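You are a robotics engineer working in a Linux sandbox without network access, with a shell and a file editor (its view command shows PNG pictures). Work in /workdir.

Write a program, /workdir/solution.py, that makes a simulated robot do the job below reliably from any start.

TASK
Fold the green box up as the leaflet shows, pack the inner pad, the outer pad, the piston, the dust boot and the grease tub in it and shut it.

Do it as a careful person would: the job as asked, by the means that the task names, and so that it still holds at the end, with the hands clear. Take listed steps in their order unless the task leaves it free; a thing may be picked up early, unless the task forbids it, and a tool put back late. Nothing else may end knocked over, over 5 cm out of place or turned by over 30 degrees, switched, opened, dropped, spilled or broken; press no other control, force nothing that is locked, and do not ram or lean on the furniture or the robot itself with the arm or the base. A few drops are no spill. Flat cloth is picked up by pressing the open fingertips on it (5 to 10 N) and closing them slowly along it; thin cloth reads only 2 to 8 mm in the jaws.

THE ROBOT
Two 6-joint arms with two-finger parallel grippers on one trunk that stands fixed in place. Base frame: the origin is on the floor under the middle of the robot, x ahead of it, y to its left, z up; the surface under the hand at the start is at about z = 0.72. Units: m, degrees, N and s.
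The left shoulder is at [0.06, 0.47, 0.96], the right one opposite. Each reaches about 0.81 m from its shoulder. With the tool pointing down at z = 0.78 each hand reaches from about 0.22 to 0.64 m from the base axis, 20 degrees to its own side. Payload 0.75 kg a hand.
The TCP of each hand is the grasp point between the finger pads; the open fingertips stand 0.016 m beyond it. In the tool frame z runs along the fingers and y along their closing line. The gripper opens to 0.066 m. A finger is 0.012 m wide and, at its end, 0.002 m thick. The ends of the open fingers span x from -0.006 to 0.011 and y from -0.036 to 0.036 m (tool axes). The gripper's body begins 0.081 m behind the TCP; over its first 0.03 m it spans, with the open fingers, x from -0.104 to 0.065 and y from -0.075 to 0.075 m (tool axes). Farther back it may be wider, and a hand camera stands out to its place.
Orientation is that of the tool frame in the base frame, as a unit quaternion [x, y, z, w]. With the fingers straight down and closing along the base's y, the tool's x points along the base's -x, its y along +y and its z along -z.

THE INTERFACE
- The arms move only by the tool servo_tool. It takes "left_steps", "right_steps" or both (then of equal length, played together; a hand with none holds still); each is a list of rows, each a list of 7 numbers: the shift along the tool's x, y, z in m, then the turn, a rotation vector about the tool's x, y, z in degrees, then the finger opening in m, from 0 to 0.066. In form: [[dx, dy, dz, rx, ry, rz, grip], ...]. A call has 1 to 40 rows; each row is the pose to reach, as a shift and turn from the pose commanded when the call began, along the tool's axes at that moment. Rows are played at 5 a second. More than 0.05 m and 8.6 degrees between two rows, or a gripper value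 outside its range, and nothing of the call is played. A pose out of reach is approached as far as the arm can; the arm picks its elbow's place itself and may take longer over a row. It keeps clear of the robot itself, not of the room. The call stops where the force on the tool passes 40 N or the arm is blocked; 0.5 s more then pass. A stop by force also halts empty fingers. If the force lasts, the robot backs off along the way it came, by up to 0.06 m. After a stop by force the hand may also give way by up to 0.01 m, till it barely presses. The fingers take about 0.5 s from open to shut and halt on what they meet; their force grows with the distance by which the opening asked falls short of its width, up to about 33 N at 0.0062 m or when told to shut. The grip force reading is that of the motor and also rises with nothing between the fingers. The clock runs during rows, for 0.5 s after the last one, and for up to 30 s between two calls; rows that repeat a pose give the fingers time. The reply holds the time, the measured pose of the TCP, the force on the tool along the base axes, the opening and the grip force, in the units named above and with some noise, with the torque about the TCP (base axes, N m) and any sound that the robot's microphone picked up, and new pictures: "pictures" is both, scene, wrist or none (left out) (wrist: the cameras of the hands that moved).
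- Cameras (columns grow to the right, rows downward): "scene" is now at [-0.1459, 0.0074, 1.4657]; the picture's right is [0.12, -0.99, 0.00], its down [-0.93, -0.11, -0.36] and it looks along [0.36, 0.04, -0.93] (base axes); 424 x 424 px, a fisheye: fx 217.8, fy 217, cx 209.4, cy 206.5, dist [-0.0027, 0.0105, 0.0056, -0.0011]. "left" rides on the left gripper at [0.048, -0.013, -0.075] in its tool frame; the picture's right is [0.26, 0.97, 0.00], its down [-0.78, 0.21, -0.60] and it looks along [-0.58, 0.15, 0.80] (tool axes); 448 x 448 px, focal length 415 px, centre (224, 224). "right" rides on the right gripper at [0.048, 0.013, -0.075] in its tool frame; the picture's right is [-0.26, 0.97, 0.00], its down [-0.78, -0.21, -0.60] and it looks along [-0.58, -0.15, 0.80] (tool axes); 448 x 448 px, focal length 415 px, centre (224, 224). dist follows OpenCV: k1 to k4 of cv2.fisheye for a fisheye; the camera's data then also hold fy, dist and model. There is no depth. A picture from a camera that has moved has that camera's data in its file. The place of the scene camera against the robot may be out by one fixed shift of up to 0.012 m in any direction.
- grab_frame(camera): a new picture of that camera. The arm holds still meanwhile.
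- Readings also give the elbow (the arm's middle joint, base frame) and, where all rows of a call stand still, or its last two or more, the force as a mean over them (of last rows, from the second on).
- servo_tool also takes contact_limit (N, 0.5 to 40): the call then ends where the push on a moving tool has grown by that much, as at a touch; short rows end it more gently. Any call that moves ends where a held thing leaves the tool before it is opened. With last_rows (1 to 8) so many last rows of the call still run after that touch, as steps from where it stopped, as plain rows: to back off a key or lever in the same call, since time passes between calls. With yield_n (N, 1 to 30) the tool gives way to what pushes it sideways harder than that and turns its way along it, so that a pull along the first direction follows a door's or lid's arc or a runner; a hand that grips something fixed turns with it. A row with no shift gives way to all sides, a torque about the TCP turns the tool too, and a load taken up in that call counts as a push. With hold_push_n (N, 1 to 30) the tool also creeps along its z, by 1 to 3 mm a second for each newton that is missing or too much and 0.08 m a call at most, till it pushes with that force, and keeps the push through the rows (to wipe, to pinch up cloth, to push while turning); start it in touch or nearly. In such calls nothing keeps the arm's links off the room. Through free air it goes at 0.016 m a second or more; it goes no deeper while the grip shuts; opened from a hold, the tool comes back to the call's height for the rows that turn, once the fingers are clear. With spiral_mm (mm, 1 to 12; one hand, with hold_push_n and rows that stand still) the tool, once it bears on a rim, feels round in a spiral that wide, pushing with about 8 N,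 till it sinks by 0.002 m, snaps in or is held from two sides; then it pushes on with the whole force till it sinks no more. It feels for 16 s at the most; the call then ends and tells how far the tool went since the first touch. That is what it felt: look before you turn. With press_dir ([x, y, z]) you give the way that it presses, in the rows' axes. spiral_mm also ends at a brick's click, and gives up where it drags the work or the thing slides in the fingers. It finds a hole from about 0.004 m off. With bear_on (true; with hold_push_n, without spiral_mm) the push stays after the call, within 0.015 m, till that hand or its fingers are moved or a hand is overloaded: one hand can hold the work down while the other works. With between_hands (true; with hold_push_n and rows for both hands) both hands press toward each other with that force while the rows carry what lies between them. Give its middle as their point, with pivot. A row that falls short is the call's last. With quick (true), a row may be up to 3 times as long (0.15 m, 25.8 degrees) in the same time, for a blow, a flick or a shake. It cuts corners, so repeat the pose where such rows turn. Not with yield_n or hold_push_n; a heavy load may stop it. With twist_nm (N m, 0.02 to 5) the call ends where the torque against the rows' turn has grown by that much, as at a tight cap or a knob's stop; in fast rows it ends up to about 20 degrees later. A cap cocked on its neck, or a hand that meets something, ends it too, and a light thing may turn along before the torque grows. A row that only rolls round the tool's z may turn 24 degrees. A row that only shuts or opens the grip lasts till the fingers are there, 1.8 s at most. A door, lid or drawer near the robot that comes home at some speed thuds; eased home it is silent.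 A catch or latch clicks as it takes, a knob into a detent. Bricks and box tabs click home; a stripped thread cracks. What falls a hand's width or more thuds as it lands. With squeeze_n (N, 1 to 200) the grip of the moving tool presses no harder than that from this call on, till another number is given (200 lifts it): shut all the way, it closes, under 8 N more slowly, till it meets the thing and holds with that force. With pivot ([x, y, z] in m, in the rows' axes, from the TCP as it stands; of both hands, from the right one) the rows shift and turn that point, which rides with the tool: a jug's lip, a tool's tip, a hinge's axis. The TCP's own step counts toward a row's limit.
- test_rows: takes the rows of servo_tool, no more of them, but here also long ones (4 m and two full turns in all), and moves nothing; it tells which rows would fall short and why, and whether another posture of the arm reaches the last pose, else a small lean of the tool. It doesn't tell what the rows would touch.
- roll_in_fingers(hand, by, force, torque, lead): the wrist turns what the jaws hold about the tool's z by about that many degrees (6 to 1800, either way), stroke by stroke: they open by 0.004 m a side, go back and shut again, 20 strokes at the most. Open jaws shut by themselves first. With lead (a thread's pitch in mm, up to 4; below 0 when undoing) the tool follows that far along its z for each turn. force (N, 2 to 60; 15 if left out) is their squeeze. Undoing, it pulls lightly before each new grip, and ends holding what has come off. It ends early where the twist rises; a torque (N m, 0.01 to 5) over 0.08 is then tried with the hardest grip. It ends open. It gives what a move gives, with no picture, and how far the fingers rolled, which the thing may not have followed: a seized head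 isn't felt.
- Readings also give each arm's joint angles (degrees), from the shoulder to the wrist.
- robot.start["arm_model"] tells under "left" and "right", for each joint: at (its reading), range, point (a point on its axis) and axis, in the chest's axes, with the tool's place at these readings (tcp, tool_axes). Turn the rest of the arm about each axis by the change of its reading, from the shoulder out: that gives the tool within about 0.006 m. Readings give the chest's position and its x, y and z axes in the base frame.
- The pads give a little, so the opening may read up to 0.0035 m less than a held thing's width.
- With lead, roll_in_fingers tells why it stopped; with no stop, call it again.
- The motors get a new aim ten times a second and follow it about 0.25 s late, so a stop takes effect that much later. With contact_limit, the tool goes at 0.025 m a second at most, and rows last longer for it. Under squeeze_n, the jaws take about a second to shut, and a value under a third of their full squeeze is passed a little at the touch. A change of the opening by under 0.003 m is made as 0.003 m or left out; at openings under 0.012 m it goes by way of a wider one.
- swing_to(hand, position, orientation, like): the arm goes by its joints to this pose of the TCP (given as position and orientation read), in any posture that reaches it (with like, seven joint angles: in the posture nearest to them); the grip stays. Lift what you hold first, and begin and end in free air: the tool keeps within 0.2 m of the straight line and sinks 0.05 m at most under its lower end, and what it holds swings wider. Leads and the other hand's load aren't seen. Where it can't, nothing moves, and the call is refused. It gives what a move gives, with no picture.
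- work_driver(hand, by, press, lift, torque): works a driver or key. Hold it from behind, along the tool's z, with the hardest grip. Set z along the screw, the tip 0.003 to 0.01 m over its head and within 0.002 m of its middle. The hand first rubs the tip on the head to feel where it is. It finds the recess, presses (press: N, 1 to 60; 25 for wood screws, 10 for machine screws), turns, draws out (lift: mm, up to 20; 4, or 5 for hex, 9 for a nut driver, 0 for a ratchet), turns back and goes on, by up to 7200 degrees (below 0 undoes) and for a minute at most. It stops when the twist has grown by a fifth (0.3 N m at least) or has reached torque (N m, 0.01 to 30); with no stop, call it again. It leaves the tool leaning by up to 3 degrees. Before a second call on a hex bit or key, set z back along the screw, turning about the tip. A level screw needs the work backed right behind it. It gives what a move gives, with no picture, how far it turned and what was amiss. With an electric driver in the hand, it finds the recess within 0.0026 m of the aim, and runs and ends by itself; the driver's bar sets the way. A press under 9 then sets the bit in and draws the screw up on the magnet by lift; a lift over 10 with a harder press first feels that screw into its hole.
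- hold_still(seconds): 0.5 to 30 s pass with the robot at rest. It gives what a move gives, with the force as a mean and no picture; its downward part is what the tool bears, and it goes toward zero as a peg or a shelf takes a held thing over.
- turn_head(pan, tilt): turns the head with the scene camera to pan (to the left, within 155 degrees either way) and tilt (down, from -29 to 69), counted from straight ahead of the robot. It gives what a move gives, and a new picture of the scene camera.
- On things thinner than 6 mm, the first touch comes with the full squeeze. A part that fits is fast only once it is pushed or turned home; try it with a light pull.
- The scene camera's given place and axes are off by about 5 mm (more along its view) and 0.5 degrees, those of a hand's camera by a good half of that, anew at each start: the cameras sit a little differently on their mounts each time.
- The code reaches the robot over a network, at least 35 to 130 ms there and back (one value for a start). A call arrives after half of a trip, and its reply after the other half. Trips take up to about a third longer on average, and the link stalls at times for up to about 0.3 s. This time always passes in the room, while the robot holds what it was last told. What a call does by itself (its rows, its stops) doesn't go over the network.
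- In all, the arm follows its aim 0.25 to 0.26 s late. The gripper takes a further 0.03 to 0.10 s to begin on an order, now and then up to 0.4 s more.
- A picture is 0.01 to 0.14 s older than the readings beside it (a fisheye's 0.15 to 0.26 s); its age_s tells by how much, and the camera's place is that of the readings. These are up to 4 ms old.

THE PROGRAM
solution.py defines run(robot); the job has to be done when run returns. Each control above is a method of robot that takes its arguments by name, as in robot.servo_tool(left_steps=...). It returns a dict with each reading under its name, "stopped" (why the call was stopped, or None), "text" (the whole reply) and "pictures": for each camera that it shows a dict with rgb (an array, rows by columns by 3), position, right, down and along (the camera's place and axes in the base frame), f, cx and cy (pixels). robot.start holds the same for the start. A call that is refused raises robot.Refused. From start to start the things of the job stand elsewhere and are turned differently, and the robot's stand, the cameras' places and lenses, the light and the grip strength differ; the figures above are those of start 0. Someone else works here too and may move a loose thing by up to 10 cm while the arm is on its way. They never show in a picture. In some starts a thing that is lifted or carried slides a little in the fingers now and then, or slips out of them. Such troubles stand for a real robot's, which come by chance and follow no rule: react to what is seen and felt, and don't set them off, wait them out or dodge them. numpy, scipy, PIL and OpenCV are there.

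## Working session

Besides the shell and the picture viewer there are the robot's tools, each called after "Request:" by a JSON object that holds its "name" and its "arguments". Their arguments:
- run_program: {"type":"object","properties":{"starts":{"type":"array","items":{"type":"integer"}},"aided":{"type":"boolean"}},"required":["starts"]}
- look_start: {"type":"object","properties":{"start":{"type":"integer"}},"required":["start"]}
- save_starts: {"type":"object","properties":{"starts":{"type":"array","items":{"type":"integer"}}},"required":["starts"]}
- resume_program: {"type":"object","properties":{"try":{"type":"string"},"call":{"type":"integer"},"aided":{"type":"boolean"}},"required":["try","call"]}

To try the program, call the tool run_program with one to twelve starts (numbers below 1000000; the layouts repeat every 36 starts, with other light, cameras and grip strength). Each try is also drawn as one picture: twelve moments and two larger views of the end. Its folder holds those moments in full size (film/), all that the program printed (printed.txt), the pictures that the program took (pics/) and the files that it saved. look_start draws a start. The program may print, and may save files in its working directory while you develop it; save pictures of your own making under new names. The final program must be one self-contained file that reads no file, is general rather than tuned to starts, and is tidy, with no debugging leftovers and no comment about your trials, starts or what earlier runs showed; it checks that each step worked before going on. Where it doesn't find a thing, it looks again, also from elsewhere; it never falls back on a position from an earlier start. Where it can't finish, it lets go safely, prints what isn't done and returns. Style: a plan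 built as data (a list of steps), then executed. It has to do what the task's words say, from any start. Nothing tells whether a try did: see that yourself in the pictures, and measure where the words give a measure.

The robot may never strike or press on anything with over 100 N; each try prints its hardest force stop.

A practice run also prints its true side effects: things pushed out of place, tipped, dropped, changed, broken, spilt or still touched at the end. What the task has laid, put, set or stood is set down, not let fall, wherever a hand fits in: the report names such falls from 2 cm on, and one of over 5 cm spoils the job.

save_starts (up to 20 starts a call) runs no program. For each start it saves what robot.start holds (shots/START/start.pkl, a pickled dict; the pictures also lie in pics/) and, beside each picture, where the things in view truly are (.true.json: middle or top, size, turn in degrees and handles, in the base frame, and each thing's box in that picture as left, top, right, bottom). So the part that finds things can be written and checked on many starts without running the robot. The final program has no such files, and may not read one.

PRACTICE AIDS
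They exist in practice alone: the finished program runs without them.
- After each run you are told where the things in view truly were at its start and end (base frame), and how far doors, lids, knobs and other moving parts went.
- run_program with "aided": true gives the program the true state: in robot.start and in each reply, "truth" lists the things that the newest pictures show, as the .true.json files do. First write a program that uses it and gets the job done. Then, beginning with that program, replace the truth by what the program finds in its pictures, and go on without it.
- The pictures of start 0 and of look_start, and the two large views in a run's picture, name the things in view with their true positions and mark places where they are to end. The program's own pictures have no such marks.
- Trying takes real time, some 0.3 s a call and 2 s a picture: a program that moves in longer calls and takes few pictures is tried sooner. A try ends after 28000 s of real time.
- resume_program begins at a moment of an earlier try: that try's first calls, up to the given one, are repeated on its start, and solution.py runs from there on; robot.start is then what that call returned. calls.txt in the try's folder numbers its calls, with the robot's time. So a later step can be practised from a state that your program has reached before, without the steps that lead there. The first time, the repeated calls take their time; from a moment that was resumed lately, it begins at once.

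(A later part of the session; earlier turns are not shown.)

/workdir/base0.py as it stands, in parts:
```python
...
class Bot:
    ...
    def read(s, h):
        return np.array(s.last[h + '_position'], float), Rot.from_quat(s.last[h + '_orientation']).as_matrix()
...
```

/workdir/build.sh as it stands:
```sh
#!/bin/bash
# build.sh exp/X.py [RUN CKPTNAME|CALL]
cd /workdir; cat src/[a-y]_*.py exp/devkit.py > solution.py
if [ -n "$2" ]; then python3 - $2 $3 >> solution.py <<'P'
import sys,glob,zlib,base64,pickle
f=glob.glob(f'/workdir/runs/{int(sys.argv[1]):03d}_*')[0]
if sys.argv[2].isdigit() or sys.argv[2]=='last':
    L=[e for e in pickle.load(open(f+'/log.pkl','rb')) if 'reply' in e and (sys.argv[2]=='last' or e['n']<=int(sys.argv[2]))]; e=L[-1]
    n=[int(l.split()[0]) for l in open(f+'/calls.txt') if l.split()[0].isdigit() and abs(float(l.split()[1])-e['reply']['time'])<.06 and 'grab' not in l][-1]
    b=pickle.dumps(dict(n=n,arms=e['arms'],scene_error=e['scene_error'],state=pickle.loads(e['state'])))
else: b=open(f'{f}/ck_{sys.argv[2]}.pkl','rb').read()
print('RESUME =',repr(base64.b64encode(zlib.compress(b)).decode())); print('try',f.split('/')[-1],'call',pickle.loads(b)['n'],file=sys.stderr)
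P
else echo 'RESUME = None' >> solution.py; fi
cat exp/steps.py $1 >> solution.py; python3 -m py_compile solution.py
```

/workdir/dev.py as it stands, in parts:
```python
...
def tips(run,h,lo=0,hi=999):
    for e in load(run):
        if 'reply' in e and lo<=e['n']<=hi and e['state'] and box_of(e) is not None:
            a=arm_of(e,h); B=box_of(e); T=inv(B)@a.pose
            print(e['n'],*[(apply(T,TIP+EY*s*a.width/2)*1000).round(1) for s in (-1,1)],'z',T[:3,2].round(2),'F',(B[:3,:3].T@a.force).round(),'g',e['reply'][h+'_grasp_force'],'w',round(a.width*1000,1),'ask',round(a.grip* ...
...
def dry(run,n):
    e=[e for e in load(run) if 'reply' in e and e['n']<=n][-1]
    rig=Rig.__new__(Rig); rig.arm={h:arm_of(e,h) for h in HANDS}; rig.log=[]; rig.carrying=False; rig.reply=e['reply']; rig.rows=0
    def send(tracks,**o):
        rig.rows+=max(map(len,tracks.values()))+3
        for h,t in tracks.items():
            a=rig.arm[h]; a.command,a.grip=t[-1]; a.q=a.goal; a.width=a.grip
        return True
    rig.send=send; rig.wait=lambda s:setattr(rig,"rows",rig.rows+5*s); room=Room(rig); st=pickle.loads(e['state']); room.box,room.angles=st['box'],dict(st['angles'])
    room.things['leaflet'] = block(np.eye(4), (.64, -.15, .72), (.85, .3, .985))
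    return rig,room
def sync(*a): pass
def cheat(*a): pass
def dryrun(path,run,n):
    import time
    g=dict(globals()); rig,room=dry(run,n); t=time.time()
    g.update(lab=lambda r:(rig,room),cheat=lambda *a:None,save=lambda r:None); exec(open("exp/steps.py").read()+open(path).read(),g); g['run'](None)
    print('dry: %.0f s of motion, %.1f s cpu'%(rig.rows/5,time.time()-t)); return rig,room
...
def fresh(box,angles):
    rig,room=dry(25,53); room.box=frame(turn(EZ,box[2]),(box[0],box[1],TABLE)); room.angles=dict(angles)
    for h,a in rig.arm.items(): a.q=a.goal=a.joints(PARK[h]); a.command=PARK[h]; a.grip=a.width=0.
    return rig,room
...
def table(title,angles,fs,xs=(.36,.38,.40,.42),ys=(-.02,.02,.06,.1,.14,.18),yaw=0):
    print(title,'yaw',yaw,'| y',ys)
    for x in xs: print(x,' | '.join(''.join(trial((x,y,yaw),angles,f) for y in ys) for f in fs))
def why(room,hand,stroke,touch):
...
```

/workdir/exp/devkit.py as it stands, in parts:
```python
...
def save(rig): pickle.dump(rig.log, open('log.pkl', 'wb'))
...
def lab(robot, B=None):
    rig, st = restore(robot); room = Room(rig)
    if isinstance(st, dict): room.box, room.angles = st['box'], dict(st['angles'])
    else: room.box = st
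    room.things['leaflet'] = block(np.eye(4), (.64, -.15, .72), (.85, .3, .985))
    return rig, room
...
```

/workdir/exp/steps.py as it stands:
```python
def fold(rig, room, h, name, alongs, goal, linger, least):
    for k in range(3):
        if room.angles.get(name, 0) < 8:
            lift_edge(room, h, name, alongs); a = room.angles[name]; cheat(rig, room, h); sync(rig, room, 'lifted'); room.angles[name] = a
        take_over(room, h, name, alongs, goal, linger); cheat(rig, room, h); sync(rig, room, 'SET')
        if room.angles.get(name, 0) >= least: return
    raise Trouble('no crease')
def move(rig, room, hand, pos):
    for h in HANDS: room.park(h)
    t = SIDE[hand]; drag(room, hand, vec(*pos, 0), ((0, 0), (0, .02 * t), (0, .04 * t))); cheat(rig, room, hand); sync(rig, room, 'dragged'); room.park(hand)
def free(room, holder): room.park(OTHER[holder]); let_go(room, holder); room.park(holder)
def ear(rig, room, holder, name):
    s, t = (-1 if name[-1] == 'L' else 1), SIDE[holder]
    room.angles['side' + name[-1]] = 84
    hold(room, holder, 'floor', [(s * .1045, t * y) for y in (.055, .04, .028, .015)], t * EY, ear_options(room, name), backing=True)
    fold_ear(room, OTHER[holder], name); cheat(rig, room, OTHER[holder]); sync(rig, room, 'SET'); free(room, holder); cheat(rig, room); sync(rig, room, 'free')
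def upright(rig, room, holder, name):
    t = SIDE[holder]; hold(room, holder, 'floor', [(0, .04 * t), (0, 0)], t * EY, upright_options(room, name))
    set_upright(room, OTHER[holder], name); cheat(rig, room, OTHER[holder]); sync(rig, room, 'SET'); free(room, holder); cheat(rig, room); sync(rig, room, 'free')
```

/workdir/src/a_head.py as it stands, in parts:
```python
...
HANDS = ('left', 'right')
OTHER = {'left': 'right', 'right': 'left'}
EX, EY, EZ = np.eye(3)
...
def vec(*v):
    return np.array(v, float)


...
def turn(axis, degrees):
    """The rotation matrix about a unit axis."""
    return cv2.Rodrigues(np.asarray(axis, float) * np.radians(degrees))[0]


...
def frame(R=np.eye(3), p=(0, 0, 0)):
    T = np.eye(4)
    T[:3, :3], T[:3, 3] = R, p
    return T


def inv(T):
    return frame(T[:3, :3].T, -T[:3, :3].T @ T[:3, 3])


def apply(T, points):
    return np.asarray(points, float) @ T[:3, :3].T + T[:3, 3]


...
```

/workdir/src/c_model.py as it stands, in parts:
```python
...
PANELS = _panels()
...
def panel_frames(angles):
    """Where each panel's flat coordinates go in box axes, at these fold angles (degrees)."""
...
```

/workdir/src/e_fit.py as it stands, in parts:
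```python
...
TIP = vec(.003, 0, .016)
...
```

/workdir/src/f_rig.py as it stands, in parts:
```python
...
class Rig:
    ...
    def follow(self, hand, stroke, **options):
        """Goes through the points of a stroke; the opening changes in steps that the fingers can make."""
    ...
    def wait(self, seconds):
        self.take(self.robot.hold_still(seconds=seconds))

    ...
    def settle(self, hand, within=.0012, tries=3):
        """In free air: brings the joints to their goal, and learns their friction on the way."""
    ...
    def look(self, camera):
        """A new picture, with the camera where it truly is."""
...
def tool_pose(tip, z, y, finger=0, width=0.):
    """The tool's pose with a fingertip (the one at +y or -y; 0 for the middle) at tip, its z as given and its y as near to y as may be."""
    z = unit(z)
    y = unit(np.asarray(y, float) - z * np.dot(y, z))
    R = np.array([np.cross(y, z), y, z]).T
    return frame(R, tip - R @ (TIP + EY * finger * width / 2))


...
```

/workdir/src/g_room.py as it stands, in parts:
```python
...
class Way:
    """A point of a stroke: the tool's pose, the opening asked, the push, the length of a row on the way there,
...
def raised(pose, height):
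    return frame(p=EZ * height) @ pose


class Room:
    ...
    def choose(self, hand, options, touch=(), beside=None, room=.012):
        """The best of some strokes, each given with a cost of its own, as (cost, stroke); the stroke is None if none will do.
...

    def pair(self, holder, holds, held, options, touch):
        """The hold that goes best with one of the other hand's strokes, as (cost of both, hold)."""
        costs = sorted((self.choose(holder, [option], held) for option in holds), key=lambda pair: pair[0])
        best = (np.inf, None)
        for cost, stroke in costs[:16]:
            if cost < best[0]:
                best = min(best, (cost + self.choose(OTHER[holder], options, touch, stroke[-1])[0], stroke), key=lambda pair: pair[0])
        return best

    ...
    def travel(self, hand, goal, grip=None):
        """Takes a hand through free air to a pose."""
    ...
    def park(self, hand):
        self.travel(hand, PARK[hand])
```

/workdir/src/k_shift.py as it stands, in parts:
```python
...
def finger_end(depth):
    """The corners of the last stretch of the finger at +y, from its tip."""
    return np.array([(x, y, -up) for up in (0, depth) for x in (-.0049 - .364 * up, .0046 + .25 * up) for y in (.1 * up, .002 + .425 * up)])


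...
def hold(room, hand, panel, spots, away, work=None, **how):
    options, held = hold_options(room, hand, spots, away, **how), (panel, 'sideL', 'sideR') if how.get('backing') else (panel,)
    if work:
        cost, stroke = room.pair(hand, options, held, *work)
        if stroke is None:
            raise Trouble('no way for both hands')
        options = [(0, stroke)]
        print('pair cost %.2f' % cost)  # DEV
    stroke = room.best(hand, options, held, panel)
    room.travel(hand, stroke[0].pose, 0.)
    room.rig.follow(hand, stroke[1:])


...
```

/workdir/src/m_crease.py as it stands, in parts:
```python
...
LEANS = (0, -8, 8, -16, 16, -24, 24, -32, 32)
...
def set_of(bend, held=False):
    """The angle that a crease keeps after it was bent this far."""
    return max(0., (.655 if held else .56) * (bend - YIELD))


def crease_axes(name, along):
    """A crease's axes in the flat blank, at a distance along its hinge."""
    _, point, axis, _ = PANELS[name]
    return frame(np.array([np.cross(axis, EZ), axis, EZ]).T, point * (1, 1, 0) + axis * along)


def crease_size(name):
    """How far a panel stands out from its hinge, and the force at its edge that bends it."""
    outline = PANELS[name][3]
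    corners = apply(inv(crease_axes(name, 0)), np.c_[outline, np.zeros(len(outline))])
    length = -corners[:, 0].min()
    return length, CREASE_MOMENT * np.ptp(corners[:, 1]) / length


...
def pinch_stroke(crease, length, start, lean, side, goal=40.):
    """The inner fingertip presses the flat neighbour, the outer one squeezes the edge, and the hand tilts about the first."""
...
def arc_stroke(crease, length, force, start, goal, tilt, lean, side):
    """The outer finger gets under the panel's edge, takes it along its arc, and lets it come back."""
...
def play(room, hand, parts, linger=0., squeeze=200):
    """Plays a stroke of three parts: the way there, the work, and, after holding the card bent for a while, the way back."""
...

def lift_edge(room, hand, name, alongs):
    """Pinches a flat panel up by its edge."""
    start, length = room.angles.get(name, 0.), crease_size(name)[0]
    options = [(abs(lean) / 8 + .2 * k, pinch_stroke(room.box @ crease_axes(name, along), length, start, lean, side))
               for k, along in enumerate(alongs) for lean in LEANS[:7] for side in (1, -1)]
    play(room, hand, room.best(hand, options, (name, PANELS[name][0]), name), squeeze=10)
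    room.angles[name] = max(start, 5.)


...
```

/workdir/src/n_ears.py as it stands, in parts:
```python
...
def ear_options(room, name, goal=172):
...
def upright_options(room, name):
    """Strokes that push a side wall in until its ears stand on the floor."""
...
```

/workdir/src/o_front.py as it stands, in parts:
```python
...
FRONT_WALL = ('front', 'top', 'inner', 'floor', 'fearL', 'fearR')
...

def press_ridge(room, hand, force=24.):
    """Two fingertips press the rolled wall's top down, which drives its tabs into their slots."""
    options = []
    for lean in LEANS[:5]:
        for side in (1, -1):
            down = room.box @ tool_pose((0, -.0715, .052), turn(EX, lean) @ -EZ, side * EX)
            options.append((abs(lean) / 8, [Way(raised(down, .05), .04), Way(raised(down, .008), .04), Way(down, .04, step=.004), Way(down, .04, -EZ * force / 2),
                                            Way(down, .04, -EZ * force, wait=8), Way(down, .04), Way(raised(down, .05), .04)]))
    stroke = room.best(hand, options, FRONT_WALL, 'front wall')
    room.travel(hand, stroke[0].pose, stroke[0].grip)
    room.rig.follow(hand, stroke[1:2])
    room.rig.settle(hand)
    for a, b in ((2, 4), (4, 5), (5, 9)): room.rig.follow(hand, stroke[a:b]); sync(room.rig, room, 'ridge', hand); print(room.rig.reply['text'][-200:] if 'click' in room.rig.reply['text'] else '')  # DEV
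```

```bash
cd /workdir
python3 - <<'E'
import re
s=open('/workdir/src/o_front.py').read()
s=s[:s.index('\n\ndef press_ridge')]
open('/workdir/src/o_front.py','w').write(s)
s=open('/workdir/src/g_room.py').read()
s=s.replace('''    def pair(self, holder, holds, held, options, touch):
        """The hold that goes best with one of the other hand's strokes, as (cost of both, hold)."""''','''    def pair(self, holder, holds, held, jobs):
        """The hold that goes best with the other hand's jobs, each given as (options, touch). Gives (cost of all, hold)."""''')
s=s.replace('''            if cost < best[0]:
                best = min(best, (cost + self.choose(OTHER[holder], options, touch, stroke[-1])[0], stroke), key=lambda pair: pair[0])
''','''            for options, touch in jobs:
                if cost < best[0]:
                    cost += self.choose(OTHER[holder], options, touch, stroke[-1])[0]
            if cost < best[0]:
                best = (cost, stroke)
''')
open('/workdir/src/g_room.py','w').write(s)
s=open('/workdir/src/k_shift.py').read()
s=s.replace("room.pair(hand, options, held, *work)","room.pair(hand, options, held, work)")
open('/workdir/src/k_shift.py','w').write(s)
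s=open('/workdir/exp/steps.py').read()
s=s.replace("ear_options(room, name), backing","[ear_options(room, name)], backing").replace("upright_options(room, name))","[upright_options(room, name)])")
s+='''
def crease(rig, room, holder, panel, spots, away, name, alongs, goal, linger, least):
    hold(room, holder, panel, spots, away, [lift_options(room, name, alongs), arc_options(room, name, alongs, goal)])
    fold(rig, room, OTHER[holder], name, alongs, goal, linger, least)
'''
open('/workdir/exp/steps.py','w').write(s)
s=open('/workdir/src/m_crease.py').read()
s=s[:s.index('def lift_edge')]+'''def lift_options(room, name, alongs):
    start, length = room.angles.get(name, 0.), crease_size(name)[0]
    return [(abs(lean) / 8 + .2 * k, pinch_stroke(room.box @ crease_axes(name, along), length, start, lean, side))
            for k, along in enumerate(alongs) for lean in LEANS[:7] for side in (1, -1)], (name, PANELS[name][0])


def arc_options(room, name, alongs, goal):
    start = max(3., room.angles.get(name, 0.))
    return [(abs(lean) / 20 + .2 * k + abs(tilt + 5) / 8, arc_stroke(room.box @ crease_axes(name, along), *crease_size(name), start, goal, tilt, lean, side))
            for k, along in enumerate(alongs) for tilt in (-5, -2) for lean in LEANS for side in (1, -1)], (name, PANELS[name][0])


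def lift_edge(room, hand, name, alongs):
    """Pinches a flat panel up by its edge."""
    play(room, hand, room.best(hand, *lift_options(room, name, alongs), name), squeeze=10)
    room.angles[name] = max(room.angles.get(name, 0.), 5.)


def take_over(room, hand, name, alongs, goal, linger):
    """Bends a panel whose edge is off the table to an angle."""
    play(room, hand, room.best(hand, *arc_options(room, name, alongs, goal), name), linger)
    room.angles[name] = max(room.angles[name], set_of(goal, linger > 4))
'''
open('/workdir/src/m_crease.py','w').write(s)
E
cat > /tmp/t1.py <<'E'
import sys; sys.path.insert(0,'/workdir')
from dev import *
import time
exec(open('exp/steps.py').read())
A=dict(sideL=91,sideR=91,fearL=90,fearR=90,bearL=90,bearR=90,front=90,top=80,inner=100)
def wr(room): crease(room.rig,room,'right','lid',[(0,.185),(-.04,.185)],-EY,'wingR',(-.03,-.015),150,8,0)
def wl(room): crease(room.rig,room,'right','lid',[(0,.185),(.04,.185)],-EY,'wingL',(.03,.015),150,8,0)
def fl(room): crease(room.rig,room,'right','lid',[(0,.19),(-.03,.19)],-EY,'flap',(0,.03,-.03),110,0,0)
t=time.time()
table('wings',A,[wr,wl,fl],xs=(.35,.38,.41),ys=(-.1,-.07,-.04,-.01))
print(time.time()-t)
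E
python3 /tmp/t1.py
```

```text
wings yaw 0 | y (-0.1, -0.07, -0.04, -0.01)
0.35   4.5  5.9  7.3 15.3 |   -    -    -    -   |  15.2 16.8 16.9  -  
0.38   5.0  5.8  8.6  -   |  15.6 17.7  -    -   |  18.8 19.0 19.3  -  
0.41   9.6  9.5  -    -   |   6.1 13.3  -    -   |  19.5 19.6  -    -  
143.37528944015503
```

```bash
cd /workdir; cat > /tmp/t2.py <<'E'
import sys; sys.path.insert(0,'/workdir')
from dev import *
import time
exec(open('exp/steps.py').read())
A=dict(sideL=91,sideR=91,fearL=90,fearR=90,bearL=90,bearR=90,front=90,top=80,inner=100)
def wr(room): crease(room.rig,room,'right','lid',[(0,.185),(-.04,.185)],-EY,'wingR',(-.03,-.015),150,8,0)
def wl(room): crease(room.rig,room,'right','lid',[(0,.185),(.04,.185)],-EY,'wingL',(.03,.015),150,8,0)
def fl(room): crease(room.rig,room,'right','lid',[(0,.19),(-.03,.19)],-EY,'flap',(0,.03,-.03),110,0,0)
for f in (wr,wl,fl):
    rig,room=fresh((.39,-.07,0),A); f(room)
    a=rig.arm['right']; print(apply(inv(room.box)@a.pose,TIP), (inv(room.box)@a.pose)[:3,:3].T)
print(why(room,'left',sum(lift_options(room,'flap',(0,))[0][0][1],[]),('flap','lid')))
print(why(room,'left',sum(lift_options(room,'flap',(0,))[0][1][1],[]),('flap','lid')))
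E
python3 /tmp/t2.py; cat src/b_kin.py
```

```text
pair cost 3.71
lid right [ 0.    0.52 -0.86] cost 1.65 slack 9 gap 11 q [ 59.  53.  60.  23.  42. 136.]
wingR left [-0.06  0.   -1.  ] cost 0.57 slack 14 gap 11 q [ 34.  49.  62.   4.  71. 122.]
wingR left [-0.09 -0.14 -0.99] cost 0.40 slack 16 gap 21 q [ 31.  49.  66.  13.  65. 116.]
[-0.04   0.185  0.003] [[ 0.     0.857  0.515]
 [ 1.    -0.    -0.   ]
 [-0.     0.515 -0.857]]
pair cost 5.81
lid right [ 0.    0.62 -0.79] cost 1.67 slack 6 gap 18 q [54. 56. 57. 34. 39. 34.]
wingL left [ 0.06 -0.14 -0.99] cost 1.51 slack 13 gap 12 q [ 52.  18. 120.   6.  32. 138.]
wingL left [ 0.09 -0.14 -0.99] cost 2.19 slack 12 gap 9 q [ 54.  20. 121.   3.  29. -38.]
[0.    0.185 0.003] [[-1.     0.     0.   ]
 [ 0.     0.788  0.616]
 [ 0.     0.616 -0.788]]
pair cost 9.50
lid right [ 0.    0.62 -0.79] cost 4.82 slack 9 gap 3 q [ 57.  52.  64.  35.  35. 125.]
flap left [-0.28 -0.05 -0.96] cost 2.43 slack 13 gap 12 q [30. 39. 83. 14. 70. 23.]
flap left [-0.28 -0.08 -0.96] cost 1.00 slack 23 gap 19 q [29. 40. 85. 15. 67. 21.]
[-0.03   0.19   0.003] [[ 0.     0.788  0.616]
 [ 1.    -0.     0.   ]
 [ 0.     0.616 -0.788]]
slack 16@10 [  35.   35.  108.   18.   32. -159.] other 1@2
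slack 23@10 [ 34.  36. 107.  18.  32.  20.] other 2@2
# ---------------------------------------------------------------- the arms' geometry

UPPER, ELBOW_SET, FORE, HAND = np.hypot(.3, .06), np.degrees(np.arctan2(.06, .3)), .3, .2
Q_LOW, Q_HIGH = vec(-175, -104, 2, -175, -105, -175), vec(175, 70, 178, 175, 126, 175)
SIDE = {'left': 1., 'right': -1.}
SHOULDER = {h: vec(.06, .47 * SIDE[h], .96) for h in HANDS}
MIRROR = np.diag([1., -1., 1.])


def links(hand, q):
    """The tool's pose, and a point and the axis of each joint, at the joint angles q (degrees)."""
    s = SIDE[hand]
    A = turn(EZ, -s * q[0])
    elbow = SHOULDER[hand] + A @ turn(EY, q[1] + ELBOW_SET) @ EZ * UPPER
    B = A @ turn(EY, q[1] + q[2] - 90)
    wrist = elbow + B[:, 0] * FORE
    C = B @ turn(EX, -s * q[3]) @ turn(EY, q[4])
    T = frame(C @ turn(EX, -s * q[5]) @ turn(EY, 90), wrist + C[:, 0] * HAND)
    points = np.array([SHOULDER[hand], SHOULDER[hand], elbow, wrist, wrist, wrist])
    axes = np.array([-s * EZ, A[:, 1], A[:, 1], -s * B[:, 0], C[:, 1], -s * C[:, 0]])
    return T, points, axes


def jacobian(hand, q):
    """Shift and turn of the TCP for each radian of each joint."""
    T, points, axes = links(hand, q)
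    return np.vstack([np.cross(axes, T[:3, 3] - points).T, axes.T])


def joints_for(hand, T, like=None):
    """The joint angles that give the tool pose T (elbow up), or None if the wrist cannot get there."""
    s = SIDE[hand]
    w = T[:3, 3] - T[:3, 2] * HAND - SHOULDER[hand]
    d = np.linalg.norm(w)
    if not .05 < d < UPPER + FORE - 1e-4:
        return None
    q0 = -s * np.degrees(np.arctan2(w[1], w[0]))
    rise = np.degrees(np.arcsin(w[2] / d))
    q1 = 90 - rise - np.degrees(np.arccos((UPPER ** 2 + d * d - FORE ** 2) / (2 * UPPER * d))) - ELBOW_SET
    q2 = 180 + ELBOW_SET - np.degrees(np.arccos((UPPER ** 2 + FORE ** 2 - d * d) / (2 * UPPER * FORE)))
    M = (turn(EZ, -s * q0) @ turn(EY, q1 + q2 - 90)).T @ T[:3, :3] @ turn(EY, -90)
    a, b, c = np.degrees([np.arctan2(M[1, 0], -M[2, 0]), np.arccos(np.clip(M[0, 0], -1, 1)), np.arctan2(M[0, 1], M[0, 2])])
    both = [vec(q0, q1, q2, -s * a, b, -s * c), vec(q0, q1, q2, wrap(180 - s * a), -b, wrap(180 - s * c))]
    return both[0] if like is None else min(both, key=lambda q: np.abs(q - like).sum())


def slack(q):
    """How many degrees the joints have left to their limits; a nearly straight elbow or wrist counts as a limit."""
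    return -90. if q is None else min((q - Q_LOW).min(), (Q_HIGH - q).min(), q[2] - ELBOW_SET - 10, abs(q[4]) - 9)
```

```bash
cd /workdir; cat > /tmp/t2.py <<'E'
import sys; sys.path.insert(0,'/workdir')
from dev import *
import time
exec(open('exp/steps.py').read())
A=dict(sideL=91,sideR=91,fearL=90,fearR=90,bearL=90,bearR=90,front=90,top=80,inner=100)
def wr(room): crease(room.rig,room,'right','lid',[(-.04,.185),(0,.185)],-EY,'wingR',(-.03,-.015),150,8,0)
def wl(room): crease(room.rig,room,'right','lid',[(.04,.18),(0,.18)],-EY,'wingL',(.03,.015),150,8,0)
def fl(room): crease(room.rig,room,'right','lid',[(-.06,.185),(-.03,.185)],-EY,'flap',(.06,.03),110,0,0)
for p in ((.40,-.09,0),(.41,-.1,0),(.39,-.09,15),(.39,-.08,-15)):
  print(p)
  for f in (wl,wr,fl):
    rig,room=fresh(p,A); 
    try: f(room)
    except Trouble as e: print(e)
E
python3 /tmp/t2.py
```

```text
(0.4, -0.09, 0)
pair cost 3.30
lid right [ 0.    0.62 -0.79] cost 1.01 slack 9 gap 18 q [51. 52. 63. 38. 38. 28.]
wingL left [ 0.06 -0.14 -0.99] cost 1.09 slack 16 gap 14 q [ 53.  21. 115.   6.  35. 139.]
wingL left [ 0.09 -0.14 -0.99] cost 0.52 slack 15 gap 16 q [ 55.  23. 115.   3.  32. -38.]
pair cost 3.61
lid right [ 0.    0.41 -0.91] cost 1.54 slack 9 gap 11 q [58. 54. 55. 16. 50. 52.]
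wingR left [-0.06 -0.14 -0.99] cost 1.20 slack 13 gap 13 q [ 32.  50.  61.  11.  67. 118.]
wingR left [-0.08 -0.28 -0.96] cost 0.80 slack 14 gap 14 q [ 29.  50.  64.  21.  62. 111.]
pair cost 1.24
lid right [ 0.    0.41 -0.91] cost 0.64 slack 11 gap 21 q [ 60.  51.  60.  16.  48. -82.]
flap left [ 0.   -0.06 -1.  ] cost 0.11 slack 14 gap 12 q [33. 37. 85.  6. 56. 30.]
flap left [ 0.   -0.09 -1.  ] cost 0.12 slack 23 gap 17 q [  32.   37.   88.    7.   52. -152.]
(0.41, -0.1, 0)
pair cost 3.24
lid right [ 0.    0.62 -0.79] cost 0.95 slack 10 gap 18 q [50. 52. 64. 39. 38. 27.]
wingL left [ 0.06 -0.14 -0.99] cost 1.09 slack 18 gap 14 q [ 53.  23. 112.   6.  36. 139.]
wingL left [ 0.09 -0.14 -0.99] cost 0.52 slack 17 gap 16 q [ 54.  25. 112.   3.  33. -38.]
pair cost 4.69
lid right [ 0.    0.41 -0.91] cost 1.38 slack 9 gap 11 q [56. 53. 56. 17. 50. 50.]
wingR left [-0.06 -0.14 -0.99] cost 1.89 slack 10 gap 13 q [ 33.  53.  54.  11.  71. 119.]
wingR left [-0.03 -0.28 -0.96] cost 1.31 slack 13 gap 12 q [ 30.  51.  63.  19.  60. 112.]
pair cost 1.77
lid right [ 0.    0.41 -0.91] cost 0.48 slack 12 gap 21 q [ 58.  51.  61.  17.  47. -84.]
flap left [ 0.   -0.06 -1.  ] cost 0.80 slack 11 gap 12 q [33. 40. 80.  5. 58. 30.]
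flap left [ 0.   -0.09 -1.  ] cost 0.12 slack 23 gap 17 q [  33.   40.   84.    7.   54. -151.]
(0.39, -0.09, 15)
no way for both hands
pair cost 2.07
lid right [-0.11  0.39 -0.91] cost 0.52 slack 15 gap 11 q [  60.   47.   68.   23.   48. -146.]
wingR left [-0.05 -0.01 -1.  ] cost 0.67 slack 23 gap 10 q [ 38.  40.  80.   5.  62. -40.]
wingR left [-0.01 -0.29 -0.96] cost 0.91 slack 23 gap 16 q [ 32.  35.  94.  23.  43. 123.]
pair cost 0.62
lid right [-0.11  0.39 -0.91] cost 0.07 slack 18 gap 21 q [  62.   45.   73.   23.   45. -100.]
flap left [ 0.01 -0.05 -1.  ] cost 0.08 slack 23 gap 12 q [ 39.  26. 106.   5.  45.  51.]
flap left [ 0.02 -0.08 -1.  ] cost 0.12 slack 24 gap 17 q [  39.   27.  109.    6.   40. -130.]
(0.39, -0.08, -15)
pair cost 3.66
lid right [ 0.16  0.59 -0.79] cost 1.38 slack 8 gap 18 q [52. 54. 60. 26. 32. 50.]
wingL left [ 0.02 -0.15 -0.99] cost 1.07 slack 20 gap 14 q [ 43.  23. 111.  11.  38. 110.]
wingL left [ 0.05 -0.16 -0.99] cost 0.52 slack 18 gap 16 q [ 44.  25. 113.  10.  34. -68.]
no way for both hands
pair cost 3.73
lid right [ 0.13  0.5  -0.86] cost 1.22 slack 9 gap 13 q [  59.   54.   58.   14.   38. -158.]
flap left [ 0.12 -0.09 -0.99] cost 1.50 slack 12 gap 22 q [31. 43. 73.  3. 54. 15.]
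flap left [ 0.11 -0.12 -0.99] cost 0.40 slack 20 gap 19 q [30. 44. 75.  6. 52. 13.]
```

```bash
cd /workdir; cat > exp/f1.py <<'E'
def run(robot):
    rig, room = lab(robot)
    try:
        free(room, 'left')
        move(rig, room, 'right', (.402, -.1))
        for name, spots, alongs, goal, linger, least in (('wingL', [(.04,.18),(0,.18)], (.03,.015), 152, 9, 80), ('wingR', [(-.04,.185),(0,.185)], (-.03,-.015), 152, 9, 80), ('flap', [(-.06,.185),(-.03,.185)], (.06,.03), 125, 0, 40)):
            crease(rig, room, 'right', 'lid', spots, -EY, name, alongs, goal, linger, least)
            free(room, 'right'); cheat(rig, room); sync(rig, room, 'free')
    except Trouble as e: print('TROUBLE', e)
    finally:
        save(rig)
E
python3 -c "
from dev import *
dryrun('exp/f1.py',59,400)"; ./build.sh exp/f1.py 59 last
```

```text
floor right [ 0.12  0.17 -0.98] cost 0.40 slack 15 gap 18 q [55. 47. 63.  0. 56.  1.]
pair cost 3.08
lid right [ 0.03  0.61 -0.79] cost 0.79 slack 10 gap 18 q [50. 51. 66. 38. 36. 29.]
wingL left [ 0.05 -0.14 -0.99] cost 1.09 slack 17 gap 14 q [ 52.  23. 112.   7.  36. 134.]
wingL left [ 0.08 -0.14 -0.99] cost 0.52 slack 17 gap 15 q [ 53.  25. 113.   4.  33. -43.]
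pair cost 5.10
lid right [ 0.02  0.41 -0.91] cost 1.07 slack 10 gap 12 q [57. 53. 56. 16. 49. 53.]
wingR left [-0.06 -0.14 -0.99] cost 2.26 slack 8 gap 13 q [ 33.  55.  50.  11.  73. 117.]
wingR left [-0.05 -0.27 -0.96] cost 1.67 slack 12 gap 12 q [ 30.  53.  59.  19.  62. 110.]
pair cost 2.19
lid right [ 0.02  0.41 -0.91] cost 1.15 slack 12 gap 10 q [  59.   51.   61.   16.   47. -126.]
flap left [ 0.14 -0.06 -0.99] cost 1.02 slack 15 gap 18 q [35. 37. 86.  0. 48. 33.]
flap left [-0.   -0.09 -1.  ] cost 0.00 slack 20 gap 16 q [32. 41. 80.  8. 56. 25.]
dry: 158 s of motion, 10.3 s cputry 059_start34 call 325
```

Request:
{"name": "resume_program", "arguments": {"try": "059_start34", "call": 325, "aided": true}}

```text
start 34: the program ran to its end; ended at 910 s after 116 calls; force stops 0; side effects: none; picture: runs/060_start34/film.png
truly, at the start (base frame, m): green box middle [0.419, 0.02, 0.721], turned -4.0 degrees; inner pad middle [0.285, -0.14, 0.728], turned -55.0 degrees; green box inside top [0.419, 0.022, 0.723], turned -4.0 degrees; outer pad middle [0.587, -0.21, 0.728], turned -152.0 degrees; piston middle [0.32, -0.273, 0.733], turned 165.0 degrees; dust boot middle [0.4, -0.21, 0.728], turned -4.0 degrees; grease tub middle [0.615, -0.116, 0.732], turned -122.0 degrees; green box back wall middle [0.426, 0.12, 0.721], turned to -0.0 degrees (shut 90.0, open 0.0); green box left side middle [0.293, 0.028, 0.721], turned to 0.0 degrees (shut 90.0, open 0.0); green box front wall middle [0.412, -0.081, 0.721], turned to -0.0 degrees (shut 90.0, open 0.0); green box right side middle [0.544, 0.011, 0.721], turned to 0.0 degrees (shut 90.0, open 0.0); green box left back ear middle [0.3, 0.128, 0.721], turned to 0.0 degrees (shut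 90.0, open 0.0); green box right back ear middle [0.551, 0.111, 0.721], turned to 0.0 degrees (shut 90.0, open 0.0); green box wall top middle [0.41, -0.108, 0.721], turned to -0.0 degrees (shut 90.0, open 0.0); green box lid middle [0.432, 0.216, 0.721], turned to 0.0 degrees (shut 90.0, open 0.0); green box left front ear middle [0.286, -0.074, 0.721], turned to -0.0 degrees (shut 90.0, open 0.0)
truly, at the end (base frame, m): green box middle [0.406, -0.081, 0.722], turned -3.0 degrees; inner pad middle [0.284, -0.191, 0.728], turned -42.0 degrees; green box inside top [0.406, -0.079, 0.723], turned -3.0 degrees; outer pad middle [0.587, -0.21, 0.728], turned -152.0 degrees; piston middle [0.32, -0.273, 0.733], turned 165.0 degrees; dust boot middle [0.402, -0.211, 0.728], turned -6.0 degrees; grease tub middle [0.615, -0.116, 0.732], turned -122.0 degrees; new thermostat middle [0.368, -0.543, 0.745], turned -90.0 degrees; coolant outlet middle [0.283, -0.373, 0.749], turned -90.0 degrees; rusty thermostat middle [0.498, -0.543, 0.745], turned -90.0 degrees; scrap tray middle [0.378, -0.693, 0.735], turned -90.0 degrees; green box wall top middle [0.402, -0.154, 0.77], turned to 79.9 degrees (shut 90.0, open 0.0); green box lid flap middle [0.42, 0.195, 0.739], turned to 63.4 degrees (shut 90.0, open 0.0); green box inner wall middle [0.402, -0.15, 0.747], turned to 99.1 degrees (shut 90.0, open 0.0)
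truly, parts that move: green box back wall turns from 90 (shut) to 0 (open) degrees: -0 at the start, -0.1 to 0.2 on the way, -0 at the end; green box left side turns from 90 (shut) to 0 (open) degrees: 0 at the start, 0 to 91.4 on the way, 91.3 at the end; green box front wall turns from 90 (shut) to 0 (open) degrees: -0 at the start, -0 to 90.4 on the way, 89.5 at the end; green box right side turns from 90 (shut) to 0 (open) degrees: 0 at the start, 0 to 91.4 on the way, 91.3 at the end; green box left back ear turns from 90 (shut) to 0 (open) degrees: 0 at the start, 0 to 90.7 on the way, 90.6 at the end; green box right back ear turns from 90 (shut) to 0 (open) degrees: 0 at the start, 0 to 90.1 on the way, 89.8 at the end; green box wall top turns from 90 (shut) to 0 (open) degrees: -0 at the start, -0 to 80.2 on the way, 79.9 at the end; green box lid turns from 90 (shut) to 0 (open) degrees: 0 at the start, -0.2 to 0.1 on the way, 0 at the end
2.4 F -10 8 5 w 65.9 g 0 | wingL 13.7 | 408 -79 722 y-3 t0
355 held       tip -38 226 18.4 miss 3.0 0.1 -1.0 F -3 2 2 w 65.9 g 0 |  | 408 -79 722 y-3 t0
357 SET        |  | 408 -79 722 y-3 t0
wingL left [ 0.08 -0.14 -0.99] cost 0.40 slack 15 gap 15 q [ 50.  23. 116.   6.  32. -48.]
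361 work       tip -40 227 17.8 miss 1.0 0.7 -1.6 F -7 4 9 w 65.9 g 0 | wingL 154.4 | 408 -79 722 y-4 t0
367 held       tip -39 226 17.3 miss 2.0 -0.3 -2.1 F -7 5 4 w 65.9 g 0 | wingL 156.1 | 408 -79 722 y-4 t0
369 SET        | wingL 92.9 | 408 -79 722 y-4 t0
373 free       | fearL 89.6 | 407 -79 722 y-3 t0
pair cost 5.95
lid right [ 0.03  0.41 -0.91] cost 2.33 slack 4 gap 12 q [58. 59. 45. 14. 54. 57.]
wingR left [-0.06 -0.14 -0.99] cost 2.15 slack 10 gap 12 q [ 31.  54.  53.  11.  72. 114.]
381 work       tip 103 231 13.1 miss 1.5 5.2 -1.6 F 23 -11 -1 w 48.6 g 5 | wingR 32.3 | 410 -77 722 y-2 t0
383 lifted     | wingR 10.4 | 410 -77 722 y-2 t0
wingR left [-0.09 -0.27 -0.96] cost 0.80 slack 15 gap 13 q [ 28.  50.  63.  20.  65. 108.]
389 work       tip 37 226 16.3 miss -3.3 -0.0 -3.7 F 17 -9 -7 w 65.6 g 0 |  | 410 -77 722 y-2 t0
395 held       tip 40 225 21.7 miss -0.4 -1.5 1.7 F 4 -2 -6 w 65.6 g 0 |  | 410 -77 722 y-2 t0
397 SET        |  | 410 -77 722 y-2 t0
wingR left [-0.09 -0.27 -0.96] cost 1.10 slack 13 gap 13 q [ 28.  52.  60.  20.  65. 108.]
401 work       tip 44 225 28.1 miss 3.8 -1.4 8.1 F 17 -7 0 w 65.9 g 1 | wingR 131.3 | 411 -76 722 y-1 t0
407 held       tip 35 226 21.7 miss -5.7 0.1 1.7 F 5 -2 2 w 65.9 g 1 | wingR 152.1 | 411 -76 722 y-1 t0
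409 SET        | wingR 89.7 | 411 -76 722 y-1 t0
413 free       |  | 411 -78 722 y-1 t0
pair cost 3.14
lid right [ 0.01  0.41 -0.91] cost 2.76 slack 7 gap 9 q [  60.   56.   51.   15.   51. -124.]
flap left [-0.   -0.06 -1.  ] cost 0.37 slack 13 gap 11 q [31. 38. 82.  6. 57. 26.]
421 work       tip 62 277 12.4 miss 1.9 4.3 -1.7 F -11 19 15 w 51.5 g 8 | flap 34.5 | 411 -78 722 y-1 t0
423 lifted     | flap 12.1 | 410 -79 722 y-1 t0
flap left [-0.   -0.09 -1.  ] cost 0.00 slack 22 gap 20 q [31. 39. 82.  8. 56. 25.]
429 work       tip 55 210 25.8 miss -5.1 -10.7 -1.8 F -15 11 3 w 65.9 g 0 | flap 11.6 | 409 -79 722 y-2 t0
431 SET        |  | 409 -79 722 y-2 t0
flap left [-0.   -0.09 -1.  ] cost 0.00 slack 22 gap 17 q [30. 39. 84.  8. 54. 24.]
434 work       tip 60 214 29.1 miss -0.2 -6.3 1.4 F -13 13 6 w 65.9 g 0 | flap 126.4 | 406 -81 722 y-3 t0
436 SET        | flap 63.4 | 406 -81 722 y-3 t0
441 free       |  | 406 -81 722 y-3 t0
```

```bash
cd /workdir; head -16 runs/060_start34/printed.txt; python3 - <<'E'
import sys; sys.path.insert(0,'/workdir')
from dev import *
tips(60,'left',338,362)
E
```

```text
floor right [ 0.12  0.17 -0.98] cost 0.40 slack 15 gap 18 q [55. 47. 63.  0. 56.  1.]
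334 dragged    | bearR 89.9 front 89.5 inner 99.2 sideL 91.4 sideR 91.4 top 79.8 | 407 -77 721 y-2 t0
pair cost 3.99
lid right [ 0.03  0.62 -0.79] cost 1.70 slack 6 gap 18 q [52. 56. 57. 34. 39. 35.]
wingL left [ 0.05 -0.14 -0.99] cost 1.09 slack 15 gap 15 q [ 49.  21. 116.   7.  35. 132.]
342 work       tip -106 225 12.6 miss -3.8 -0.6 -2.2 F -17 6 17 w 51.5 g 8 | bearL 90.7 wingL 34.6 | 407 -77 722 y-2 t0
344 lifted     | wingL 12.0 | 407 -77 722 y-2 t0
wingL left [ 0.08 -0.14 -0.99] cost 0.52 slack 17 gap 16 q [ 50.  21. 115.   5.  34. -46.]
349 work       tip -40 229 17.0 miss 0.5 3.2 -2.4 F -10 8 5 w 65.9 g 0 | wingL 13.7 | 408 -79 722 y-3 t0
355 held       tip -38 226 18.4 miss 3.0 0.1 -1.0 F -3 2 2 w 65.9 g 0 |  | 408 -79 722 y-3 t0
357 SET        |  | 408 -79 722 y-3 t0
wingL left [ 0.08 -0.14 -0.99] cost 0.40 slack 15 gap 15 q [ 50.  23. 116.   6.  32. -48.]
361 work       tip -40 227 17.8 miss 1.0 0.7 -1.6 F -7 4 9 w 65.9 g 0 | wingL 154.4 | 408 -79 722 y-4 t0
367 held       tip -39 226 17.3 miss 2.0 -0.3 -2.1 F -7 5 4 w 65.9 g 0 | wingL 156.1 | 408 -79 722 y-4 t0
369 SET        | wingL 92.9 | 408 -79 722 y-4 t0
373 free       | fearL 89.6 | 407 -79 722 y-3 t0
338 [-75.2 229.7  68.7] [-140.6  229.7   64.9] z [ 0.06 -0.14 -0.99] F [ 4. -4.  5.] g 0.1 w 65.6 ask 66.0
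339 [-76.9 228.2  12.9] [-142.4  228.3    9.2] z [ 0.05 -0.14 -0.99] F [ 2. -0.  5.] g 0.0 w 65.6 ask 66.0
340 [-76.5 227.4  12. ] [-142.   227.1    8.7] z [ 0.05 -0.14 -0.99] F [-8.  9.  3.] g 0.0 w 65.6 ask 66.0
341 [-75.2 225.6  14.4] [-140.7  225.3   10.9] z [ 0.05 -0.14 -0.99] F [-2.  2. -8.] g 0.0 w 65.6 ask 66.0
342 [-81.9 225.1   2.8] [-129.5  225.7   22.5] z [-0.38 -0.12 -0.92] F [-17.   6.  17.] g 8.3 w 51.5 ask 46.9
343 [-74.3 224.9  41.7] [-140.1  224.4   37.8] z [ 0.06 -0.15 -0.99] F [ 9. -9. -7.] g 0.1 w 65.9 ask 66.0
345 [-109.9  192.6   98.8] [-105.2  257.7   90. ] z [ 0.08 -0.14 -0.99] F [ 3. -2. -7.] g 0.1 w 65.9 ask 66.0
346 [-136.2  226.    62.8] [-70.6 225.8  68.8] z [ 0.09 -0.14 -0.99] F [ 3. -3.  5.] g 0.0 w 65.9 ask 66.0
347 [-136.5  225.    20.6] [-70.9 224.4  26.3] z [ 0.08 -0.14 -0.99] F [ 2. -4.  4.] g 0.0 w 65.9 ask 66.0
348 [-136.2  225.5   19.1] [-70.6 225.5  25.1] z [ 0.09 -0.14 -0.99] F [ 4. -3.  5.] g 0.0 w 65.9 ask 66.0
349 [-72.8 229.2  14.1] [ -7.2 229.2  19.9] z [ 0.09 -0.13 -0.99] F [-10.   8.   5.] g 0.0 w 65.9 ask 66.0
350 [-71.3 227.7  14.8] [ -5.7 227.7  20.9] z [ 0.09 -0.13 -0.99] F [-10.   8.   4.] g 0.1 w 65.9 ask 66.0
351 [-70.7 227.   14.9] [ -5.1 227.1  21.1] z [ 0.09 -0.14 -0.99] F [-9.  9.  3.] g 0.1 w 65.9 ask 66.0
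352 [-70.4 226.7  15.1] [ -4.8 226.7  21.2] z [ 0.09 -0.14 -0.99] F [-6.  5.  3.] g 0.0 w 65.9 ask 66.0
353 [-70.5 226.2  15.2] [ -4.9 226.3  21.4] z [ 0.09 -0.14 -0.99] F [-4.  3.  2.] g 0.2 w 65.9 ask 66.0
354 [-70.4 226.   15.3] [ -4.8 226.2  21.4] z [ 0.09 -0.14 -0.99] F [-3.  4.  2.] g 0.1 w 65.9 ask 66.0
355 [-70.4 226.   15.3] [ -4.7 226.2  21.4] z [ 0.09 -0.14 -0.99] F [-3.  2.  2.] g 0.1 w 65.9 ask 66.0
356 [-119.4  224.7   80.4] [-53.8 226.2  86.5] z [ 0.09 -0.14 -0.99] F [-2.  2. -8.] g 0.0 w 65.9 ask 66.0
358 [-140.5  226.4   53.1] [-74.9 226.8  59.3] z [ 0.09 -0.14 -0.99] F [ 3. -1.  5.] g 0.1 w 65.9 ask 66.0
359 [-142.1  225.8   12.4] [-76.4 225.8  18.3] z [ 0.09 -0.14 -0.99] F [ 3. -2.  4.] g 0.0 w 65.9 ask 66.0
360 [-143.   226.3    9.4] [-77.4 226.4  15.4] z [ 0.09 -0.14 -0.99] F [2. 1. 6.] g 0.1 w 65.9 ask 66.0
361 [-72.4 226.6  14.7] [ -6.8 226.8  20.8] z [ 0.09 -0.14 -0.99] F [-7.  4.  9.] g 0.1 w 65.9 ask 66.0
362 [-72.  226.4  14.1] [ -6.4 226.7  20.2] z [ 0.09 -0.14 -0.99] F [-8.  5.  7.] g 0.1 w 65.9 ask 66.0
```

```bash
cd /workdir
python3 - <<'E'
s=open('/workdir/src/m_crease.py').read()
s=s.replace("room.angles[name] = max(room.angles.get(name, 0.), 5.)","room.angles[name] = 8.")
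open('/workdir/src/m_crease.py','w').write(s)
E
cat > src/p_lid.py <<'E'
# ---------------------------------------------------------------- shutting the lid
# One hand takes the lid over with shut fingers. The other holds the tray down, and later steers the flap in.

LID_HINGE, FLAP_HINGE, FLAP_EDGE = .1247, .2678, .3072
LID = ('back', 'lid', 'flap', 'wingL', 'wingR')


def lid_point(along, distance, swing):
    """A point of the lid's outer face; the back wall takes the first 90 degrees of the swing, and the lid's crease the rest."""
    return apply(panel_frames({'back': min(swing, 90), 'lid': max(swing - 90, 0)})['lid'], (along, LID_HINGE + distance, 0))


def shut_fingers(room, point, R, toward):
    """The tool's pose with the fingertips' foremost corner, in a direction, at a point of the box."""
    ends = np.vstack([finger_end(0) * (1, s, 1) for s in (1, -1)]) @ R.T
    foremost = ends[ends @ toward > (ends @ toward).max() - .001].mean(0)
    return room.box @ frame(R, point - foremost * (0, 1, 1) - R @ TIP)


def swing_stroke(room, along, tilt, lean, side):
    """The fingers' side lifts the lid by the corner at its flap; from the upright on their tips push it. In three parts:
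    up to where the tray must be let go, down to where the flap is steered, and home."""
    R = tool_pose(np.zeros(3), turn(EY, lean) @ turn(EX, -tilt) @ -EZ, side * EX)[:3, :3]
    length = FLAP_HINGE - LID_HINGE

    def by_corner(swing, force, gap=0., height=0., step=.012):
        point = lid_point(along, length, swing) + (0, .0015 + gap, height + .003 - np.interp(swing, (0, 30, 60), (0, .002, .024)))
        return Way(shut_fingers(room, point, R, -EY), 0., room.box[:3, :3] @ (0, -force, 1.5 * (force > 0)), step)

    def by_face(swing, distance, force, step=.012, wait=0):
        inward = turn(EX, swing) @ EZ
        return Way(shut_fingers(room, lid_point(along, distance, swing), R, inward), 0., room.box[:3, :3] @ inward * force, step, wait=wait)

    up = [by_corner(0, 0, .035, .06, .025), by_corner(0, 0, .035, .005, .025), by_corner(0, 4, step=.008)]
    up += [by_corner(swing, np.interp(swing, (0, 25, 55), (7, 6, 2))) for swing in (0, 6, 12, 20, 28, 36, 45, 55, 65, 75)]
    up += [by_face(swing, .12, 2) for swing in (88, 100, 115)]
    down = [by_face(128, .115, 2), by_face(140, .09, 2.5), by_face(144, .05, 4.5), by_face(150, .052, 4.5), by_face(158, .055, 4.5, .005, 2)]
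    home = [by_face(165, .057, 10, .003), by_face(172, .058, 14, .003, 2), by_face(180, .06, 16, .004, 3)]
    return up, down, home + [Way(raised(home[-1].pose, .06), 0.)]


def swing_options(room):
    return [(abs(lean) / 15 + abs(along) * 10 + abs(tilt - 26) / 10, swing_stroke(room, along, tilt, lean, side))
            for along in (0, -.03) for tilt in (26, 34) for lean in LEANS[:5] for side in (1, -1)]


def steer_stroke(room, along, lean, side, swing=158.):
    """The fingers' side pushes the flap's edge in until it hangs over the tray, stays while the lid comes down, and leaves."""
    R = tool_pose(np.zeros(3), turn(EY, lean) @ turn(EX, 24 - 3 * side) @ -EZ, side * EX)[:3, :3]

    def at(y, z, force=0., step=.025):
        return Way(shut_fingers(room, vec(along, y, z), R, EY), 0., room.box[:3, :3] @ EY * force, step)

    return [at(-.125, .11), at(-.105, .066), at(-.085, .066, 0, .008), at(-.072, .061, 4, .005), at(-.059, .057, 6, .005)], [at(-.085, .06, 0, .01), at(-.11, .11)]


def shut_lid(room, hand='left'):
    rig, helper = room.rig, OTHER[hand]
    up, down, home = room.best(hand, swing_options(room), LID, 'lid') if False else choose_swing(room, hand)
    room.travel(hand, up[0].pose, 0.)
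    for a, b in ((1, 4), (4, 7), (7, 10), (10, 14), (14, 99)): rig.follow(hand, up[a:b]); sync(rig, room, 'up', hand)  # DEV
    room.angles.update(back=90, lid=25)
    arm = rig.arm[helper]
    rig.follow(helper, [Way(arm.aim, 0.), Way(raised(arm.aim, .01), 0., step=.006), Way(frame(p=room.box[:3, :3] @ (0, -.035, .07)) @ arm.aim, 0.),
                        Way(frame(p=room.box[:3, :3] @ (0, -.13, .09)) @ arm.aim, 0.)])
    sync(rig, room, 'left', helper)  # DEV
    for a, b in ((0, 2), (2, 3), (3, 9)): rig.follow(hand, down[a:b]); sync(rig, room, 'down', hand)  # DEV
    room.angles.update(back=90, lid=68)
    steer, away = room.best(helper, [(abs(lean) / 15, steer_stroke(room, 0, lean, side)) for lean in LEANS[:5] for side in (1, -1)], LID + FRONT_WALL, 'flap')
    room.travel(helper, steer[0].pose, 0.)
    rig.follow(helper, steer[1:2])
    rig.settle(helper)
    for k in (2, 3, 4): rig.follow(helper, steer[k:k + 1]); sync(rig, room, 'steer', helper)  # DEV
    for k in (0, 1): rig.follow(hand, home[k:k + 1]); sync(rig, room, 'home', hand)  # DEV
    rig.follow(helper, away); sync(rig, room, 'away', helper)  # DEV
    for k in (2, 3): rig.follow(hand, home[k:k + 1]); sync(rig, room, 'home', hand)  # DEV


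def choose_swing(room, hand):
    angles = room.angles
    room.angles = {**angles, 'back': 0., 'lid': 0.}
    try:
        return room.best(hand, swing_options(room), LID + ('sideL', 'sideR', 'bearL', 'bearR'), 'lid')
    finally:
        room.angles = angles
E
cat > exp/g1.py <<'E'
def run(robot):
    rig, room = lab(robot)
    try:
        cheat(rig, room); room.angles.update(back=0., lid=0.)
        hold(room, 'right', 'floor', [(0, -.005), (.02, -.005), (-.02, -.005)], -EY, lean=30)
        shut_lid(room)
        for k in range(3): rig.wait(4); cheat(rig, room); sync(rig, room, 'wait')
        for h in HANDS: rig.look(h); room.park(h)
        cheat(rig, room); sync(rig, room, 'END')
    except Trouble as e: print('TROUBLE', e)
    finally:
        save(rig)
E
python3 - <<'E'
s=open('/workdir/dev.py').read()
s=s.replace("rig.send=send;","rig.send=send; rig.look=lambda c:None;")
open('/workdir/dev.py','w').write(s)
E
python3 -c "
from dev import *
dryrun('exp/g1.py',60,600)"; ./build.sh exp/g1.py 60 last
```

```text
floor right [ 0.02  0.39 -0.92] cost 0.25 slack 20 gap 13 q [42. 33. 95. 27. 37. 27.]
TROUBLE the left hand cannot get at the lid
dry: 6 s of motion, 0.6 s cputry 060_start34 call 440
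```

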